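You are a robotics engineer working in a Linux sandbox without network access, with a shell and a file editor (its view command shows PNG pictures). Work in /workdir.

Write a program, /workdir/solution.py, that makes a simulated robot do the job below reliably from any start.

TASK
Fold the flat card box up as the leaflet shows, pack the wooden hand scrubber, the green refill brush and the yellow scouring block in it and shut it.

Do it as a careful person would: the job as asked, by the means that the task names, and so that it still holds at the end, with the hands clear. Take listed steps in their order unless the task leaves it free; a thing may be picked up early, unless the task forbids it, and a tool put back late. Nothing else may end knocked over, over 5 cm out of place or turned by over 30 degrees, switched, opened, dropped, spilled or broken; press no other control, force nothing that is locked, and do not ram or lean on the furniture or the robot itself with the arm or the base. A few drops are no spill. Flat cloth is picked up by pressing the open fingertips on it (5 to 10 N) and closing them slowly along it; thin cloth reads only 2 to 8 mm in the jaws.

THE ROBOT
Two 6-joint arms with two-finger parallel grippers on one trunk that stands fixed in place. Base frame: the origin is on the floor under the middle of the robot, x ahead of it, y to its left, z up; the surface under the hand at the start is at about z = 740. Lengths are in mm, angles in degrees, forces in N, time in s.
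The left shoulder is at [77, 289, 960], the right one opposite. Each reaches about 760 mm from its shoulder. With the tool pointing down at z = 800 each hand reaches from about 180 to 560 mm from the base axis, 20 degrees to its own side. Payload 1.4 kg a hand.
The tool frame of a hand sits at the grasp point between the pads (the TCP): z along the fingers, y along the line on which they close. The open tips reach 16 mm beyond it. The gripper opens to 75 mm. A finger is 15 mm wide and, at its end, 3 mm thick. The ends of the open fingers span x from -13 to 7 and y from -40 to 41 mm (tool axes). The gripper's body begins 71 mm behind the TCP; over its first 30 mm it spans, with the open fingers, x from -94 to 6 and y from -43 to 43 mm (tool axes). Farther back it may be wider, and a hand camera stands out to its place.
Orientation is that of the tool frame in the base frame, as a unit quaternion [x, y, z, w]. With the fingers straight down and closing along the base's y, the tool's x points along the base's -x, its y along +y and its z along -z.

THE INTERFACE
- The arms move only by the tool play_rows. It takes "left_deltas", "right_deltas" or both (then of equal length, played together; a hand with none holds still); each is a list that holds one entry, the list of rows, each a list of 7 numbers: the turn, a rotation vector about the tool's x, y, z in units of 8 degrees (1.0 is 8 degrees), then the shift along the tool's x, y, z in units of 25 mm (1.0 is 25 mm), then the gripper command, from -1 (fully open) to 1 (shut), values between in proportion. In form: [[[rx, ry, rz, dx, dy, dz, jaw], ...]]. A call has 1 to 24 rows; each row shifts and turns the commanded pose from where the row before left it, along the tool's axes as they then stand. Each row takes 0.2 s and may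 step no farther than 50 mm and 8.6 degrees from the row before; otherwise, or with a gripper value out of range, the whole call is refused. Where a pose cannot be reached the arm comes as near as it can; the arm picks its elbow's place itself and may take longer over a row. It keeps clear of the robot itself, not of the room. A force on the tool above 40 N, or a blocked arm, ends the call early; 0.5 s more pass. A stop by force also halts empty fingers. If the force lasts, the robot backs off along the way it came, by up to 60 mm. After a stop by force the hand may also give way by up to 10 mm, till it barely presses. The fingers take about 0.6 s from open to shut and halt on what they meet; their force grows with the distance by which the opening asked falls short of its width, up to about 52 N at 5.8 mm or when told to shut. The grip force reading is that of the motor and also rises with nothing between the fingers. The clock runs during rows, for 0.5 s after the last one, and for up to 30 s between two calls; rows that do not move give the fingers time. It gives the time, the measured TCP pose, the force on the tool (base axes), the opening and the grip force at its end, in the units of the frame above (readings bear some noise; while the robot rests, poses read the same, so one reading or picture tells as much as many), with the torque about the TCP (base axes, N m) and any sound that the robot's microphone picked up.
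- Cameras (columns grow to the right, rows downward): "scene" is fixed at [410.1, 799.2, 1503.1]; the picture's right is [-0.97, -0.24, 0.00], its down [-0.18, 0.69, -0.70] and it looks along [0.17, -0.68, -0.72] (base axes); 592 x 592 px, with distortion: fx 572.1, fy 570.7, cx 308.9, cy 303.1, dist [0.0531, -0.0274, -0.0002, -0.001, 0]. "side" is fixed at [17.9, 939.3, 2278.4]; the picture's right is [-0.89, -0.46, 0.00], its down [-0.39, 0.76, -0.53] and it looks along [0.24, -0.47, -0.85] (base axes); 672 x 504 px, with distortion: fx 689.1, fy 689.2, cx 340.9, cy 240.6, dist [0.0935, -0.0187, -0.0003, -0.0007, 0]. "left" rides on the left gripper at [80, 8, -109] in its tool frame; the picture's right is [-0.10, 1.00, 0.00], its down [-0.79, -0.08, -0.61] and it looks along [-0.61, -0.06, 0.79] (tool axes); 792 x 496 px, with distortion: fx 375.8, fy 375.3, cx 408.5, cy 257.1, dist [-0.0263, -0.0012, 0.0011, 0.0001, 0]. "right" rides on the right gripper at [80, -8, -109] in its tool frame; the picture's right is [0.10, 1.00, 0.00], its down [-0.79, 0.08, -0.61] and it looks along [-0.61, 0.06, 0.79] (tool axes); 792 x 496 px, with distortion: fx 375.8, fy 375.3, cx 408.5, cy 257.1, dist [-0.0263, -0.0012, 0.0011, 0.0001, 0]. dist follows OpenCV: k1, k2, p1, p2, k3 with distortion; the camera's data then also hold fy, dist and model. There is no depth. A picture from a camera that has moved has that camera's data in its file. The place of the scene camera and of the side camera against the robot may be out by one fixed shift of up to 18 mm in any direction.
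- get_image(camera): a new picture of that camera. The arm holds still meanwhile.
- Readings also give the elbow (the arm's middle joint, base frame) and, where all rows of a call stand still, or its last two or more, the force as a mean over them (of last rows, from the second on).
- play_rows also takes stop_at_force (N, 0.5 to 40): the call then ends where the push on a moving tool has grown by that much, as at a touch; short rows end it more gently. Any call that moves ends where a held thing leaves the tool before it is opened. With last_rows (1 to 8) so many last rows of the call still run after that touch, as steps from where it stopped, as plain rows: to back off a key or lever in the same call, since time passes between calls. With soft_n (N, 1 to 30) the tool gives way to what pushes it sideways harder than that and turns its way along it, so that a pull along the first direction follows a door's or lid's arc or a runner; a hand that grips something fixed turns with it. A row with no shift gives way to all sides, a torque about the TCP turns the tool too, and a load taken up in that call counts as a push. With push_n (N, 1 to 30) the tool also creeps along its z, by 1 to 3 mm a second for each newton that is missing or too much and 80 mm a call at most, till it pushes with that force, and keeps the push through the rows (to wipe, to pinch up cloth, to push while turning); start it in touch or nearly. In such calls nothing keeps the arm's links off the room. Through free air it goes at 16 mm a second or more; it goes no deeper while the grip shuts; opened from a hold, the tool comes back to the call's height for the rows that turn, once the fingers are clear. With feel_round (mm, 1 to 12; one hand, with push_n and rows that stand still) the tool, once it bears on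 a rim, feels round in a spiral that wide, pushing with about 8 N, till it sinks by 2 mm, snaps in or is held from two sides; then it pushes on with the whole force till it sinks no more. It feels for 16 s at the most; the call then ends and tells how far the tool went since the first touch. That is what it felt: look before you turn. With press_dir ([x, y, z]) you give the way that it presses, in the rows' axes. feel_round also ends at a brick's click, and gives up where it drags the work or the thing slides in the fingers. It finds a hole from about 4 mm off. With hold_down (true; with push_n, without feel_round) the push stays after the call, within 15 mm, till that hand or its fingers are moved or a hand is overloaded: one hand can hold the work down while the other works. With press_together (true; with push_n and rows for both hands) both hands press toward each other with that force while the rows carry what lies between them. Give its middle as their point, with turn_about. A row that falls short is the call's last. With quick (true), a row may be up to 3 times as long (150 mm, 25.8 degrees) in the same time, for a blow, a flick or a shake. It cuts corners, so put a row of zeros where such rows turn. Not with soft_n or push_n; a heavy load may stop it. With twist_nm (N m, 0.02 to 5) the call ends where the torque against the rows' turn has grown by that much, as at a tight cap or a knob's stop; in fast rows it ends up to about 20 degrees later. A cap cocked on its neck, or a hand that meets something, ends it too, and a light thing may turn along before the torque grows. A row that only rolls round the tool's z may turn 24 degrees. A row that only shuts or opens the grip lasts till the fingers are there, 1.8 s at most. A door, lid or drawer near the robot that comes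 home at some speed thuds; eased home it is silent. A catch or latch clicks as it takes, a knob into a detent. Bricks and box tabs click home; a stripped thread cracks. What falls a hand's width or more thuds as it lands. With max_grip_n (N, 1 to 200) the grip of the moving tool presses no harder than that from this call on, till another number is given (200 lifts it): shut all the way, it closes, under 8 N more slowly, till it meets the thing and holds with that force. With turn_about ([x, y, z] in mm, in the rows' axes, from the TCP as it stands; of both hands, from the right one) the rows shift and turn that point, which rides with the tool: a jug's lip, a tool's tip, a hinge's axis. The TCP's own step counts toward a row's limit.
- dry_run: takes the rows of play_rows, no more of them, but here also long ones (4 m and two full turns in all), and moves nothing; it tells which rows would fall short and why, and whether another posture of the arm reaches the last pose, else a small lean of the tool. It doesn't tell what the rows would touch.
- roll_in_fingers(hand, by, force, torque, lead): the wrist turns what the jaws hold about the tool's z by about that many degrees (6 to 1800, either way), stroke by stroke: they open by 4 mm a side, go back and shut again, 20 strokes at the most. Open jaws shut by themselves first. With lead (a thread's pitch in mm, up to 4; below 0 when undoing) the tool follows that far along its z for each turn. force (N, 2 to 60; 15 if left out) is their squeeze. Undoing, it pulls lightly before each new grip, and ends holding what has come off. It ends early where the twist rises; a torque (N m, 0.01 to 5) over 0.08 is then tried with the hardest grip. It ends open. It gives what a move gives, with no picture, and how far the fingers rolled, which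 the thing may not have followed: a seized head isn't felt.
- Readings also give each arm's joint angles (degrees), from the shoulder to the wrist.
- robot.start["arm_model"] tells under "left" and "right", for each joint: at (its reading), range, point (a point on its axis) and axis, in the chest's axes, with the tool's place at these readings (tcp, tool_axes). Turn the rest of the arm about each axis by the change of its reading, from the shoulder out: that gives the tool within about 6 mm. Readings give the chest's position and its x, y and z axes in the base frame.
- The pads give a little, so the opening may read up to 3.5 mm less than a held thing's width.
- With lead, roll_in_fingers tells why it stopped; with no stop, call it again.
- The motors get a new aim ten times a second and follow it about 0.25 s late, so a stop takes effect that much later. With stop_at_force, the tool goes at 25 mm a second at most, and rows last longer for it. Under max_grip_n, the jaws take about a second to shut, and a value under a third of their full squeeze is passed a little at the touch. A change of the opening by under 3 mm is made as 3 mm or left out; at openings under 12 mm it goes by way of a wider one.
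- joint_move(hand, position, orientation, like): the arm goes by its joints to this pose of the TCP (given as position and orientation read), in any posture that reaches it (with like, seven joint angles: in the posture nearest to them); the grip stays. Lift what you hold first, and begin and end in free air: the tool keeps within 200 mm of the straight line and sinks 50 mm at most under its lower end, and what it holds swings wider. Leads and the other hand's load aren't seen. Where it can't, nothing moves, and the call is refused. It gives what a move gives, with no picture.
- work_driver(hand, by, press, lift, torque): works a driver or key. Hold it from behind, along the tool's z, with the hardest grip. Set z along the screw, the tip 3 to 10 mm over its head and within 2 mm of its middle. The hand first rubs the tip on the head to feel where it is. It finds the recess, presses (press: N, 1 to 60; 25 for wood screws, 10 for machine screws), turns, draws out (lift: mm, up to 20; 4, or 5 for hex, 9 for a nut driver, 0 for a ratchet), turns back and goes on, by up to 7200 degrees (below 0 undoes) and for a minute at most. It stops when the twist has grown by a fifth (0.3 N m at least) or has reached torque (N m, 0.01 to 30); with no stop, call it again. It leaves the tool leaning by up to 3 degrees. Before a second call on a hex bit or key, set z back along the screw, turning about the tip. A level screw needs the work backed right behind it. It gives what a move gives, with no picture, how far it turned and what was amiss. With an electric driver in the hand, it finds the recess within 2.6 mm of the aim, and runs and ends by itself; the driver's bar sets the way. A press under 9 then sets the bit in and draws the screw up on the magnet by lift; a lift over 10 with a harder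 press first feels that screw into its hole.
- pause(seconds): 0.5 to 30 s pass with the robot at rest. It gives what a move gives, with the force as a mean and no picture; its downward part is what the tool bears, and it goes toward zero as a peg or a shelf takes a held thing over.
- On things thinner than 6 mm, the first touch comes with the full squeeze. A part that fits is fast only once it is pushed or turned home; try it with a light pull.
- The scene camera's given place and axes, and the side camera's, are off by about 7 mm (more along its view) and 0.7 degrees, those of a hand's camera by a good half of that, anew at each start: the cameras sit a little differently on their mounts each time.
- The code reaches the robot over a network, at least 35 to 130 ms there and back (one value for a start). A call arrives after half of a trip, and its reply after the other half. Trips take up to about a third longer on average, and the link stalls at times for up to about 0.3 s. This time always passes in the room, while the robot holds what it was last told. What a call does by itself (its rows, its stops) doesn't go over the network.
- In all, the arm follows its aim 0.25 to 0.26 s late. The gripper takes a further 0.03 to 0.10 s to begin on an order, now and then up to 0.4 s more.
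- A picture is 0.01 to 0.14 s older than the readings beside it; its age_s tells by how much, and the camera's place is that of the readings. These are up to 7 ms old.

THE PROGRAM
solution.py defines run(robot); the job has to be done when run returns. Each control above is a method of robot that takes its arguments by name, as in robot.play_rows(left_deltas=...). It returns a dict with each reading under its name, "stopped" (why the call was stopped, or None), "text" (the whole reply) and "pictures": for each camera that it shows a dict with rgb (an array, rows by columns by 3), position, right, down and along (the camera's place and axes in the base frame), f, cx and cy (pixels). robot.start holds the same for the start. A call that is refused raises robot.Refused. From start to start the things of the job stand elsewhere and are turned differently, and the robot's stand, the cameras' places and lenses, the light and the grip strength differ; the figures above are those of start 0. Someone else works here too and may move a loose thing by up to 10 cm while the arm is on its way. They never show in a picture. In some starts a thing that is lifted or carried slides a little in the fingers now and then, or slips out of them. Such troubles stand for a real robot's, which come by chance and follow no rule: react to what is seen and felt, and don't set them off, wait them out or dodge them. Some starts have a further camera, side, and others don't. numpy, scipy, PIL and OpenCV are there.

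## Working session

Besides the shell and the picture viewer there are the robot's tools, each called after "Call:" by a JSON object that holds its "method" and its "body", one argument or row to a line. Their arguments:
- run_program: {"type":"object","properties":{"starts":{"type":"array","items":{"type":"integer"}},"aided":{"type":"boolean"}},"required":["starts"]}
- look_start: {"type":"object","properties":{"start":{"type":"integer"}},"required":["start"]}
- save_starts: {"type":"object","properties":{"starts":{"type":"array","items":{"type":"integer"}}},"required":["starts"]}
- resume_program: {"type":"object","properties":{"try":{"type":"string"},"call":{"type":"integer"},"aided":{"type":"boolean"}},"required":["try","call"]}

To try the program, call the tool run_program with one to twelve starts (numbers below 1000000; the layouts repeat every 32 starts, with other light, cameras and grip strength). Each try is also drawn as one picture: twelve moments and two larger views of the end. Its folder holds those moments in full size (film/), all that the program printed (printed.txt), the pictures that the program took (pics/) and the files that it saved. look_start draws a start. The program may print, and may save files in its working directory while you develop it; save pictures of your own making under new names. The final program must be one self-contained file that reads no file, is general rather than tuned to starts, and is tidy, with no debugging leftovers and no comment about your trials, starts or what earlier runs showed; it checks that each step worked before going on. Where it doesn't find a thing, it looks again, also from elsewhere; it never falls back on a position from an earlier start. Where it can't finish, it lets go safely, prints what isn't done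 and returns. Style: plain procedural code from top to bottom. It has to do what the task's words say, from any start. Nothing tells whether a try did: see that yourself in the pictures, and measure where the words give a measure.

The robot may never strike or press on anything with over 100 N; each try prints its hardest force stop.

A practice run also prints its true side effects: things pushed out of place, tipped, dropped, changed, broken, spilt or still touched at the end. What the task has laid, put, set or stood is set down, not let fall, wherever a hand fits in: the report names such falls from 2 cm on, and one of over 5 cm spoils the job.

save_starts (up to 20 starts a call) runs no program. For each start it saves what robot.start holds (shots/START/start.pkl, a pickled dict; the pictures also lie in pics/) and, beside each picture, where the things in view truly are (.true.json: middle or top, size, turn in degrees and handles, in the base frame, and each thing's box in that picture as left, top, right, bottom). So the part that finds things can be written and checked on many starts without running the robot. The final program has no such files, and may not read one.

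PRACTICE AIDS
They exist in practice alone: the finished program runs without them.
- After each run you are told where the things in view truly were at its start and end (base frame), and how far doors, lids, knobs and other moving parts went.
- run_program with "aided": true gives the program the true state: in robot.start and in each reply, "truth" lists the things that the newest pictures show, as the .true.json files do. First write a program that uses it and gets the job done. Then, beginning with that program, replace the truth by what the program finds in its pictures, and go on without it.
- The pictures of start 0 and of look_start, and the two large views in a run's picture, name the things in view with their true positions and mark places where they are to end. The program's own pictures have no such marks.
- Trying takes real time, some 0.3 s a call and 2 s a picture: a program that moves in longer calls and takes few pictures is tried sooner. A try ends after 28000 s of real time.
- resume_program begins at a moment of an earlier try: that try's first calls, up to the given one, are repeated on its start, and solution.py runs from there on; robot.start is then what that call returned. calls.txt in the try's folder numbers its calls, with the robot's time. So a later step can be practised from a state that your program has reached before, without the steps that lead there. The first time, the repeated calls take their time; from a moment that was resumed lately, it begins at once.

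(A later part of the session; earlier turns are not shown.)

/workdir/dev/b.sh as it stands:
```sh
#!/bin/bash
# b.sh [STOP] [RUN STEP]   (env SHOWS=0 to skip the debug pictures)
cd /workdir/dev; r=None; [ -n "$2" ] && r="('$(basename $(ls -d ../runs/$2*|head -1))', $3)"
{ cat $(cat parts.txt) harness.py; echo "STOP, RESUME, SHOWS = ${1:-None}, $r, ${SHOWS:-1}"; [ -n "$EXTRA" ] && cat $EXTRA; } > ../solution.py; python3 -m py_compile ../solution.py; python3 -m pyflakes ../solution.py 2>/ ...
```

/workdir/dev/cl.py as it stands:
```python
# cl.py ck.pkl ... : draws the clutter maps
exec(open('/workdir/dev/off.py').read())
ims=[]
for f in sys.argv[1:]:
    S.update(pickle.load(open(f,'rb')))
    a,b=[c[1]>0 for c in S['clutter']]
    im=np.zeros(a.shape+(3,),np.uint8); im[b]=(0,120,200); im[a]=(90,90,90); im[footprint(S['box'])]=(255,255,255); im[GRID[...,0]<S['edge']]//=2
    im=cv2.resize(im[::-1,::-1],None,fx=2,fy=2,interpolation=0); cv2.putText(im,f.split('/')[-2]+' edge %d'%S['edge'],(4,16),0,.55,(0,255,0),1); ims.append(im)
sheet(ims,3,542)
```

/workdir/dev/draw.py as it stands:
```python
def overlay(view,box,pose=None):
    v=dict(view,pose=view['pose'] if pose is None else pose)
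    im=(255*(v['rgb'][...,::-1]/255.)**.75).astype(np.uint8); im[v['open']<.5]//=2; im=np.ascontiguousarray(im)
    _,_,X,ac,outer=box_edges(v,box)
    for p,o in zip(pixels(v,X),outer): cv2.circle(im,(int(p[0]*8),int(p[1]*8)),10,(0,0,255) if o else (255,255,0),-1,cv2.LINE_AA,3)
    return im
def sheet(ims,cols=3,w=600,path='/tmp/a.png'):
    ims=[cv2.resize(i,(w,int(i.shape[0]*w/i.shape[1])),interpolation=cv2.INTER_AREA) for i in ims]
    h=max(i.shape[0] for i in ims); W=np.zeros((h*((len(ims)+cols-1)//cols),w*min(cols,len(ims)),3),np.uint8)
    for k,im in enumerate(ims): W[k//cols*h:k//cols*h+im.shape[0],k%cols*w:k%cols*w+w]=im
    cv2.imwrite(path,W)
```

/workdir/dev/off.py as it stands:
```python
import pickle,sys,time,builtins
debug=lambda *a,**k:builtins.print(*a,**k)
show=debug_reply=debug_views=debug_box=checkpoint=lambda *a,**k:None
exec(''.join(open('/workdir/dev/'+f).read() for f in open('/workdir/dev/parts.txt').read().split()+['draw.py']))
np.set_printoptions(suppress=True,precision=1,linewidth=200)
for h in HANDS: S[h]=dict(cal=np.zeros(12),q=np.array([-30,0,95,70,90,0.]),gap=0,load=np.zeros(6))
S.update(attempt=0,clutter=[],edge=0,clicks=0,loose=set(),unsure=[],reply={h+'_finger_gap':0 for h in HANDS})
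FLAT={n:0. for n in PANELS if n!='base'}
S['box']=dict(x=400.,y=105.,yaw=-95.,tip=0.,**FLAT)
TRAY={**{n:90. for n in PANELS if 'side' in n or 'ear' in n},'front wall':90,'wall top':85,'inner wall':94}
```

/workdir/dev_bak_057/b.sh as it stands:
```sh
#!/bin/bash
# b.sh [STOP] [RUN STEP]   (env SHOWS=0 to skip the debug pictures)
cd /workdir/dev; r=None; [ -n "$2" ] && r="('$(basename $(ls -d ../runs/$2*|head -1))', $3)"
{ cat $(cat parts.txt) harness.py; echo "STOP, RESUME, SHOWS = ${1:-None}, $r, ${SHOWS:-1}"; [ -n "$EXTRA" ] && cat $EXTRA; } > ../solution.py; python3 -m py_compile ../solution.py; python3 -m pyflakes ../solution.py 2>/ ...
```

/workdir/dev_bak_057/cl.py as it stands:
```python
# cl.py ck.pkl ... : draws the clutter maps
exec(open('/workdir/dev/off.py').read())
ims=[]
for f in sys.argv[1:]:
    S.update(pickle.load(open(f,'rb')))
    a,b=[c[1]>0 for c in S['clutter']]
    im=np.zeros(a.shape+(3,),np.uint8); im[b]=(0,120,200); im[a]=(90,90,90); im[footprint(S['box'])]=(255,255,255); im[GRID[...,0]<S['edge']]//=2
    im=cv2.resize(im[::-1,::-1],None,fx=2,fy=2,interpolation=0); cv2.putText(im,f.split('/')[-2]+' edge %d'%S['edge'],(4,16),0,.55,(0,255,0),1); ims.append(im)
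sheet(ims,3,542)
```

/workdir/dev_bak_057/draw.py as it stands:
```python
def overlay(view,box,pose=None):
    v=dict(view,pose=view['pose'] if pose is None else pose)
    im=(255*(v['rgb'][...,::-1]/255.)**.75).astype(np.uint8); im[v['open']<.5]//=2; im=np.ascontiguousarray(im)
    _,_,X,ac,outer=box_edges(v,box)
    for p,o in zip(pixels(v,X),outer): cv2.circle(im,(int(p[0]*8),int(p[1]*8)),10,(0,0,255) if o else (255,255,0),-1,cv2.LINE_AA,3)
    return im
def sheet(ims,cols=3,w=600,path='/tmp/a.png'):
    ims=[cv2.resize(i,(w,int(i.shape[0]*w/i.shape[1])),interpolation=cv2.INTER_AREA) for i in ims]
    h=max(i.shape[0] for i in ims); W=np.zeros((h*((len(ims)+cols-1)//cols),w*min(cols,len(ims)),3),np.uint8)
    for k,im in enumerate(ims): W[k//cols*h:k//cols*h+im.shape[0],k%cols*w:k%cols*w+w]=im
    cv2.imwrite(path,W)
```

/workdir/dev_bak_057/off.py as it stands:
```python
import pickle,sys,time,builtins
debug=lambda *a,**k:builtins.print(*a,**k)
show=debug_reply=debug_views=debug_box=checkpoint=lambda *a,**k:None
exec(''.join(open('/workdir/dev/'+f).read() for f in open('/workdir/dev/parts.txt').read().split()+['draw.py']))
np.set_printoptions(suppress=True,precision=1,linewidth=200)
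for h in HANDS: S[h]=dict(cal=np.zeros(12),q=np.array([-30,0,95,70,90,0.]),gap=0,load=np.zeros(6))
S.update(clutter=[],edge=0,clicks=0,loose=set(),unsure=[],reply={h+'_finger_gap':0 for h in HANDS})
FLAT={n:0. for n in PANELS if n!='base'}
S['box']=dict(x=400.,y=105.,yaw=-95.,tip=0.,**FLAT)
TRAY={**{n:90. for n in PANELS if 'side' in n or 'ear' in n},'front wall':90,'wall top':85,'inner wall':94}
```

```bash
cd /workdir/runs; for s in 1 0 5; do echo "=== $s"; grep -v "cal view\|glance\|spot" 057_start$s/log.txt | sed -n '/CHECKPOINT 3/,/CHECKPOINT 4/p' | grep -v "^    k[3468] \|table tip" | cut -c1-190 | head -46; done
```

```text
=== 1
CHECKPOINT 3 771.9 real 986 cpu 55
  in place front wall -7.22
  place [380 100   0] -0.23
  route [413.2 102.9 -95.1] [380 100   0] [ 0.5 -1.  -0.7] [65. 50. 49. 59. 68. 68. 68. 70. 70. 75. 76. 83.]
  carry left right side [30.  23.8  0.5 -0.6] 4 -0.03
 [1N 2.2] [2N 2.2] [3N 2.2] [4N 2.2] [4N 2.2] [5N 2.2] [6N 2.2] [7N 2.2]    led tip [104.   21.7  37. ] F [ 2. -1. 11.]
  #39 look 0.86 at 390 93 1 err [-2.1  0.7  0.3] LS=87 RS=92 LF=87 RF=89 LB=94(89) RB=92(89)
== front wall 0 right [ 7.9  0.  -0.2  0. ] -0.29
    holds tip [ 9.6 53.6  3.6] F [-3.  5. 27.]
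    bears tip [  -1.7 -191.8   -1.2] F [ -6. -14.   4.]
    pried err [-5.3  2.8  0.2] LB=89 RB=89 FW=4 WT=29 tip [  -2.2 -184.    67.1] F [ 5.  3. -0.]
    k1 2N gap 0 tip [   0.3 -169.1   34.6] F [-1. -0. -3.]
    k2 2N gap 0 err [-5.7  3.6  0.3] LB=89 RB=89 FW=22 WT=52 IW=6 tip [  -1.5 -141.3   65.9] F [-1. -3. -3.]
    k5 10N gap 73 err [-6.   3.7  0.4] LB=89 RB=89 FW=18 WT=45 tip [   0.4 -103.    42.9] F [  1. -16.   8.]
PRINT the right hand is far off its path
  #45 look 0.87 at 392 87 -0 err [-2.4 -1.8  0. ] LS=84(87) RS=94 LF=83(86) RF=90 LB=96(89) RB=90 FW=15 WT=34(30) IW=-1
== front wall 0 right [ 8.  -0.1 -0.2 -0.1] -0.22
    holds tip [-13.1  58.2   5.3] F [-2.  4. 28.]
    k1 1N gap 0 tip [  -0.7 -154.2   49.8] F [-1. -1. -4.]
    k2 1N gap 0 err [-4.5  1.9  0.3] LS=87 RS=90 LF=86 LB=89 FW=40 WT=46 IW=4 tip [  -0.7 -121.3   74.7] F [ 2. -2. -3.]
    k5 12N gap 70 err [-4.6  1.9  0.2] LS=87 RS=90 LF=86 LB=89 FW=27 WT=39 tip [ -0.  -99.6  49.8] F [ -3. -16.  10.]
PRINT the right hand is far off its path
  #50 look 0.75 at 394 86 -0 err [-2.5 -1.2  0.1] LS=84(87) RS=94 LF=81(86) RF=86 LB=98(89) RB=91 FW=0(20) WT=54(30) IW=12(1)
== front wall 0 right [ 8.1  0.1 -0.1  0.1] -0.23
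    holds tip [-3.3 57.6  6.8] F [-3.  7. 26.]
    k1 1N gap 0 tip [  -2.8 -133.5   58. ] F [-2. -2. -3.]
    k2 1N gap 0 err [-5.6 -0.4 -0. ] LS=87 RS=90 LF=86 RF=89 LB=89 FW=57 WT=45 IW=4 tip [  0.  -99.1  74. ] F [-0. -3. -0.]
    k5 2N gap 70 err [-5.6  0.2  0. ] LS=87 RS=90 LF=92 RF=90 LB=89 FW=90 WT=59 IW=8 tip [  1.  -61.9  48. ] F [2. 1. 4.]
    k7 2N gap 47 tip [  1.2 -56.8  42.8] F [-2. -3.  4.]
    k9 6N gap 26 err [-5.8  0.9  0.2] LS=90 RS=90 LF=90 RF=90 LB=89 FW=90 WT=98 IW=44 tip [  0.6 -64.7  31.6] F [ 2. -2. 11.]
    down 27 tip [  0.3 -67.6  12.1] F [-0.  0. 10.]
    down 22 tip [ -0.4 -68.9  12.6] F [ 1.  1. 18.]
    down 26 tip [ -0.9 -66.9   3.6] F [-2. -2. 11.]
    down 20 tip [  0.8 -70.    5. ] F [1. 1. 6.]
    squeezed gap 8.5 err [-6.1  1.7  0.2] LS=89 RS=90 LF=90 RF=90 LB=89 FW=90 WT=70 IW=110 tip [ -1.3 -75.3   4.9] F [-0. -1. -4.]
    strip 10 gap 11.5 tip [  1.5 -76.1  29.1] F [ 2.  1. 14.]
    strip 20 gap 12.2 err [-6.1  2.3  0.2] LS=88 RS=90 LF=90 RF=90 LB=89 FW=90 WT=70 IW=106 tip [  1.5 -75.   22.3] F [-1. -0. 18.]
    down 27 tip [ -3.  -76.7   4. ] F [ 0. -3. 14.]
    down 22 tip [ -2.7 -74.1   5.2] F [-5. -6.  5.]
    squeezed gap 8.5 err [-6.2  2.5  0.1] LS=88 RS=90 LF=90 RF=90 LB=89 FW=90 WT=70 IW=110 tip [ -5.3 -76.1   4.6] F [ 1. -1. -0.]
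    strip 10 gap 12.6 tip [ -0.6 -76.6  29. ] F [-0. -0. 13.]
    strip 20 gap 13.7 err [-6.3  2.9  0.1] LS=88 RS=90 LF=90 RF=90 LB=89 FW=90 WT=72 IW=101 tip [ -0.2 -75.5  22.3] F [ 0.  1. 22.]
  ODD None stopped in row 4 (right hand): the force on the tool passed its limit at 40 N (the readings are from after the stop); the commanded pose is now the measured one []
      ['<lambda>', 'work', 'fold_front', 'seat_tabs', 'follow'] (array([  9.1,  35.9, 121.5,  10.2,  67.8,  63. ]), [-0.3, 2.4, 5.0]) (array([39.6, 61.4, 62.3, 55.5, 89.9, 39.6]), [-1.5, 0.5
PRINT the right arm was held up
  ODD None stopped in row 4 (right hand): the held thing left the tool; the commanded pose is now the measured one []
=== 0
CHECKPOINT 3 826.6 real 1024 cpu 70
  in place front wall -7.23
  place [400 160  -8] -0.33
  route [404.8 100.7 -95.6] [400 160  -8] [ 16.2  19.1 -14.8] [31. 36. 38. 33. 20. 20. 22. 37. 44. 41. 30. 13.]
  carry left right side [30.   0.1  0.  -0.5] 4 -0.0
 [0N 2.3] [0N 2.3] [1N 2.3] [1N 2.3] [1N 2.3] [1N 2.3]    led tip [97.6 -0.3 30.2] F [ 5. -0. -2.]
  #44 look 0.83 at 398 163 -7 err [-3.9 -1.1  0.4] LS=88 RS=89(86) LF=82(86) RF=85 LB=87 RB=91
== front wall 0 right [  7.4   8.9  -0.7 -10.5] -0.34
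    holds tip [ 0.5 55.6  6.5] F [-2.  4. 25.]
    bears tip [ -12.4 -191.5    0. ] F [ -4. -18.   4.]
    pried err [-6.2  1.   0.6] RS=86 LF=86 FW=7 WT=31 IW=4 tip [ -10.9 -182.1   66.7] F [3. 5. 0.]
    k1 3N gap 0 tip [  -9.5 -166.    35.4] F [ 3.  2. -4.]
    k2 4N gap 0 err [-6.3  1.7  0.6] RS=86 LF=86 FW=22 WT=49 IW=7 tip [ -11.7 -140.8   66.1] F [ 1. -2. -4.]
    k5 4N gap 70 err [-6.4  1.7  0.7] RS=86 LF=93 RF=93 FW=18 WT=126 IW=8 tip [-12.8 -80.3  53.8] F [-2. -7.  2.]
    k7 2N gap 48 tip [ -9.4 -56.3  38.9] F [ 3.  6. -1.]
    k9 1N gap 27 err [-6.6  2.3  0.7] RS=85 LF=87 FW=11 WT=72 IW=3 tip [-10.1 -63.5  20.7] F [ 5.  9. -1.]
    down 27 tip [-13.2 -72.    8. ] F [ 2.  6. 12.]
    down 22 tip [-13.  -73.1   7.9] F [ 2.  4. 10.]
    squeezed gap 0.0 err [-6.5  2.3  0.7] RS=85 LF=87 FW=7 WT=72 IW=3 tip [ -9.5 -69.5  10.7] F [ 2.  3. -1.]
  #52 look 0.86 at 400 163 -8 err [-2.9  1.6  0.1] LS=85(88) RS=91 LF=77(87) RF=84(87) LB=92(88) RB=92(89) FW=0(7) WT=58(72) IW=27(3)
== front wall 0 right [  7.5   8.9  -0.8 -12.8] -0.34
    holds tip [-14.3  56.1   6.4] F [-1.  5. 26.]
    k7 2N gap 48 tip [-12.4 -67.7  37.8] F [-2. -7.  3.]
    k9 1N gap 27 err [-3.6  4.1 -0.2] RS=85 LF=87 RF=87 LB=88 RB=89 FW=12 WT=82 IW=3 tip [-13.9 -67.2  20.2] F [ 5.  7. -1.]
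    down 27 tip [-17.6 -73.4   8. ] F [ 2.  6. 12.]
    down 22 tip [-17.1 -73.1   8. ] F [ 2.  6. 11.]
    squeezed gap 0.0 err [-3.7  4.1 -0.2] RS=85 LF=87 RF=87 LB=88 RB=89 FW=7 WT=82 IW=3 tip [ -9.2 -61.8  18.1] F [-3. -5. -0.]
  #57 look 0.80 at 399 159 -8 err [-3.4  0.1  0.2] LS=84(87) RS=90 LF=77(87) RF=84 LB=96(88) RB=92(89) FW=0(7) WT=65(82) IW=29(3)
== front wall 0 right [ 9.   9.  -1.  -5.8] -0.3
    holds tip [-8.6 56.2  6.5] F [-1.  6. 24.]
    k7 1N gap 49 tip [ -3.8 -61.7  41.1] F [ 2. -4.  4.]
    k9 1N gap 27 err [-4.5  3.4 -0.1] RS=85 LF=87 LB=88 RB=89 FW=12 WT=86 IW=3 tip [ -5.6 -60.3  23.6] F [-2. -1. -2.]
    down 27 tip [-10.  -71.5   7.9] F [ 2.  5. 12.]
    down 22 tip [-10.  -72.4   7.7] F [-2.  1. 10.]
    squeezed gap 0.0 err [-4.6  4.1 -0.2] RS=85 LF=87 LB=88 RB=89 FW=7 WT=86 IW=3 tip [ -2.  -61.7  17.6] F [ 1.  3. -1.]
  #62 look 0.81 at 399 159 -8 err [-3.9  2.   0. ] LS=83(86) RS=91 LF=74(87) RF=84 LB=99(88) RB=92(89) FW=0(7) WT=66(86) IW=29(3)
== front wall 0 right [ 7.5  8.9 -0.7 -4.3] -0.3
    holds tip [-8.3 58.3  6.6] F [-3.  3. 25.]
    k7 2N gap 48 tip [ -5.7 -66.3  38.8] F [-4. -8.  4.]
    k9 1N gap 27 err [-4.7  2.7 -0.1] RS=84 LF=87 LB=88 RB=89 FW=11 WT=86 IW=3 tip [ -5.9 -64.1  17.3] F [ 4.  8. -2.]
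    down 27 tip [ -8.7 -72.5   7.8] F [ 3.  7. 12.]
    down 22 tip [ -8.5 -73.4   7.7] F [ 2.  5. 11.]
    squeezed gap 0.0 err [-4.6  3.2  0. ] RS=84 LF=87 LB=88 RB=89 FW=7 WT=86 IW=3 tip [ -6.  -70.1   9.5] F [ 1.  2. -2.]
  #67 look 0.77 at 400 155 -8 err [-3.4 -0.6  0.2] LS=83(85) RS=89 LF=76(87) RF=83(87) LB=99(88) RB=93(89) FW=0(7) WT=60(86) IW=41(3)
== front wall 0 right [ 8.1  8.1 -0.7 -3.9] -0.3
    holds tip [-2.  56.7  6.1] F [-0.  4. 25.]
=== 5
CHECKPOINT 3 883.2 real 1134 cpu 92
  in place front wall -18.46
  place [380 200 -24] -5.68
  place [420 200 -16] -4.18
  place [460 200 -24] -4.12
  route [332.9 199.4 -95.9] [420 200 -16] [58.9 -8.5 21.8] [16. 10.  6.  9. 23. 27. 31. 24. 15. 16. 15. 15.]
  carry left right side [30.   0.1 -0.  -0.4] 4 -0.0
 [1N 2.1] [1N 2.1] [1N 2.1] [0N 2.1] [1N 2.1] [1N 2.1]    led tip [96.6  0.1 29.3] F [ 3.  0. -2.]
  #44 look 0.81 at 415 200 -16 err [-1.6  0.7  0.1] LS=87 RS=89 LF=88 RF=88 LB=92(87) RB=93(90)
PRINT the front wall is out of reach
  #45 look 0.80 at 415 201 -16 err [-1.6  1.6  0.1] LS=87 RS=89 LF=85(89) RF=89 LB=92(87) RB=92
  in place front wall -4.19
  place [380 200 -24] -5.68
  place [420 200 -16] -4.15
  place [460 200 -24] -4.13
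PRINT the front wall is out of reach
  #46 look 0.82 at 414 201 -16 err [-1.8  1.3  0.2] LS=87 RS=89 LF=84(89) RF=88 LB=92(87) RB=92
  in place front wall -4.11
  place [380 200 -24] -5.68
  place [420 200 -16] -4.18
  place [460 200 -24] -4.12
PRINT the front wall is out of reach
  #47 look 0.81 at 415 201 -16 err [-1.2  1.1  0.1] LS=86 RS=90 LF=87 RF=88 LB=93(87) RB=92
  in place front wall -4.24
  place [420 200 -16] -4.2
  place [460 200 -24] -4.16
PRINT the front wall is out of reach
  #48 look 0.80 at 415 200 -16 err [-1.5  0.6  0.1] LS=87 RS=90 LF=85(89) RF=87(90) LB=93(87) RB=92
  in place front wall -4.16
  place [380 200 -24] -5.68
  place [420 200 -16] -4.19
  place [460 200 -24] -3.98
  route [414.7 200.2 -15.7] [460 200 -24] [ 19.2 -12.3 -11.6] [17. 20. 22. 29. 33. 33. 34. 30. 30. 27. 27. 17.]
  carry left right side [30.   0.3 -0.1  1. ] 4 -0.0
 [0N 2.1] [0N 2.1] [0N 2.1] [0N 2.1]    led tip [97.7  0.7 31.4] F [-0. -0.  0.]
  #50 look 0.89 at 457 199 -24 err [-1.7  1.   0. ] LS=87 RS=91 LF=85(89) RF=87(90) LB=92(87) RB=92
PRINT the front wall is out of reach
  #51 look 0.90 at 456 200 -24 err [-2.3  2.2  0.3] LS=87 RS=91 LF=84(89) RF=87(90) LB=92(87) RB=92
  in place front wall -4.13
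  place [380 200 -24] -5.68
  place [420 200 -16] -4.25
  place [460 200 -24] -4.12
PRINT the front wall is out of reach
  #52 look 0.89 at 457 198 -24 err [-1.   0.5 -0.1] LS=87 RS=91 LF=87 RF=87(90) LB=92(87) RB=92(90)
  in place front wall -4.19
  place [380 200 -24] -5.68
```

```bash
cd /workdir/dev
OPENBLAS_NUM_THREADS=1 python3 cl.py ../runs/057_start{5,0,9,1,12}/ck_0.pkl; cat draw.py | grep -n imwrite; for n in $(seq 0 31); do echo "$n: $(grep -c '^CHECK' /tmp/mk/$n.txt) $(grep '^CHECK' /tmp/mk/$n.txt | tail -1) carries $(grep -c 'carry\|drag' /tmp/mk/$n.txt) $(grep 'PRINT\|Error' /tmp/mk/$n.txt | sort | uniq -c | cut -c1-70 | head -2 | tr '\n' ';') $(grep '^==' /tmp/mk/$n.txt | awk '$NF<-1.05 {printf "%s %s %s %s; ", $2,$3,$4,$NF}')"; done 2>&1
```

```text
11:    cv2.imwrite(path,W)
0: 0  carries 0      12 PRINT the right hand is far off its path;      1 PRINT the right side and the left side could not be folded. No; 
1: 0  carries 1      12 PRINT the left hand is far off its path;      1 PRINT the right side and the left side could not be folded. No; 
2: 5 CHECK 5 cpu 59 rows 2576 carries 6      11 PRINT the right hand is far off its path;      1 PRINT the right lid wing could not be folded. Not done: foldin; right back ear -1.27; 
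3: 5 CHECK 5 cpu 68 rows 2724 carries 8      11 PRINT the right hand is far off its path;      1 PRINT the right lid wing could not be folded. Not done: foldin; front wall 0 -1.56; 
4: 5 CHECK 5 cpu 44 rows 2600 carries 5      11 PRINT the right hand is far off its path;      1 PRINT the right lid wing could not be folded. Not done: foldin; right back ear -1.45; 
5: 1 CHECK 1 cpu 24 rows 981 carries 10       1 PRINT the right back ear could not be folded. Not done: foldin;     13 PRINT the right back ear is out of reach; right side 151 -1.36; 
6: 0  carries 0      12 PRINT the right hand is far off its path;      1 PRINT the right side and the left side could not be folded. No; 
7: 10 CHECK 10 cpu 62 rows 4367 carries 4  
8: 0  carries 1       1 PRINT the left side and the right side could not be folded. No;     12 PRINT the right hand is far off its path; 
9: 5 CHECK 5 cpu 83 rows 2631 carries 6      11 PRINT the right hand is far off its path;      1 PRINT the right lid wing could not be folded. Not done: foldin; right back ear -1.09; front wall 0 -1.74; 
10: 10 CHECK 10 cpu 79 rows 4470 carries 4  pack yellow scouring -2.64; 
11: 0  carries 0      12 PRINT the right hand is far off its path;      1 PRINT the right side and the left side could not be folded. No; 
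12: 10 CHECK 10 cpu 66 rows 4408 carries 4  
13: 0  carries 0      11 PRINT the right hand is far off its path;      1 PRINT the right side could not be folded. Not done: folding th; 
14: 0  carries 1      12 PRINT the right hand is far off its path;      1 PRINT the right side and the left side could not be folded. No; 
15: 10 CHECK 10 cpu 75 rows 4718 carries 5  
16: 5 CHECK 5 cpu 68 rows 2691 carries 5       1 PRINT the right back ear is out of reach;     11 PRINT the right hand is far off its path; right back ear -1.85; front wall 0 -1.56; right lid wing -1.16; right lid wing -1.26; 
17: 3 CHECK 3 cpu 86 rows 1927 carries 4       1 PRINT the front wall could not be folded. Not done: rolling th;     10 PRINT the front wall is out of reach; left side 151 -1.16; right side 151 -1.29; right back ear -1.87; 
18: 10 CHECK 10 cpu 62 rows 4681 carries 4  pack yellow scouring -3.96; 
19: 0  carries 2      11 PRINT the right hand is far off its path;      1 PRINT the right side could not be folded. Not done: folding th; 
20: 0  carries 0      12 PRINT the right hand is far off its path;      1 PRINT the right side and the left side could not be folded. No; 
21: 10 CHECK 10 cpu 69 rows 4850 carries 5  pack yellow scouring -1.87; pack yellow scouring -1.17; 
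22: 0  carries 1      12 PRINT the left hand is far off its path;      1 PRINT the right side and the left side could not be folded. No; 
23: 0  carries 0      12 PRINT the left hand is far off its path;      1 PRINT the right side and the left side could not be folded. No; 
24: 10 CHECK 10 cpu 93 rows 4660 carries 6  
25: 0  carries 1      12 PRINT the right hand is far off its path;      1 PRINT the right side and the left side could not be folded. No; 
26: 10 CHECK 10 cpu 69 rows 4636 carries 5  
27: 0  carries 1      12 PRINT the left hand is far off its path;      1 PRINT the right side and the left side could not be folded. No; 
28: 0  carries 0      11 PRINT the right hand is far off its path;      1 PRINT the right side could not be folded. Not done: folding th; 
29: 5 CHECK 5 cpu 41 rows 2547 carries 4      11 PRINT the right hand is far off its path;      1 PRINT the right lid wing could not be folded. Not done: foldin; right back ear -1.76; 
30: 0  carries 0      12 PRINT the right hand is far off its path;      1 PRINT the right side and the left side could not be folded. No; 
31: 10 CHECK 10 cpu 84 rows 4691 carries 5  right back ear -1.21; pack wooden hand -1.25; 
```

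```bash
cd /workdir; wc -l dev/*.py; cat dev/parts.txt; cat b.sh
```

```text
   192 dev/a_geom.py
   161 dev/b_move.py
   275 dev/c_model.py
     9 dev/cl.py
   568 dev/d_fold.py
    11 dev/draw.py
    11 dev/ds.py
   131 dev/e_pack.py
    11 dev/ed.py
    81 dev/f_shut.py
   210 dev/g_see.py
   164 dev/h_start.py
    60 dev/harness.py
    80 dev/i_items.py
    55 dev/j_look.py
   108 dev/k_main.py
    36 dev/maps.py
    32 dev/mk0.py
    30 dev/mock.py
    38 dev/mock2.py
    10 dev/off.py
    14 dev/sheet.py
     8 dev/sub.py
    18 dev/t1.py
    13 dev/t2.py
    12 dev/t3.py
    12 dev/t4.py
     9 dev/t5.py
     6 dev/t6.py
    16 dev/t7.py
    16 dev/t8.py
    12 dev/t9.py
    28 dev/vlib.py
    16 dev/x1.py
  2453 total
a_geom.py b_move.py c_model.py g_see.py h_start.py i_items.py j_look.py d_fold.py e_pack.py f_shut.py k_main.pycat: b.sh: No such file or directory
```

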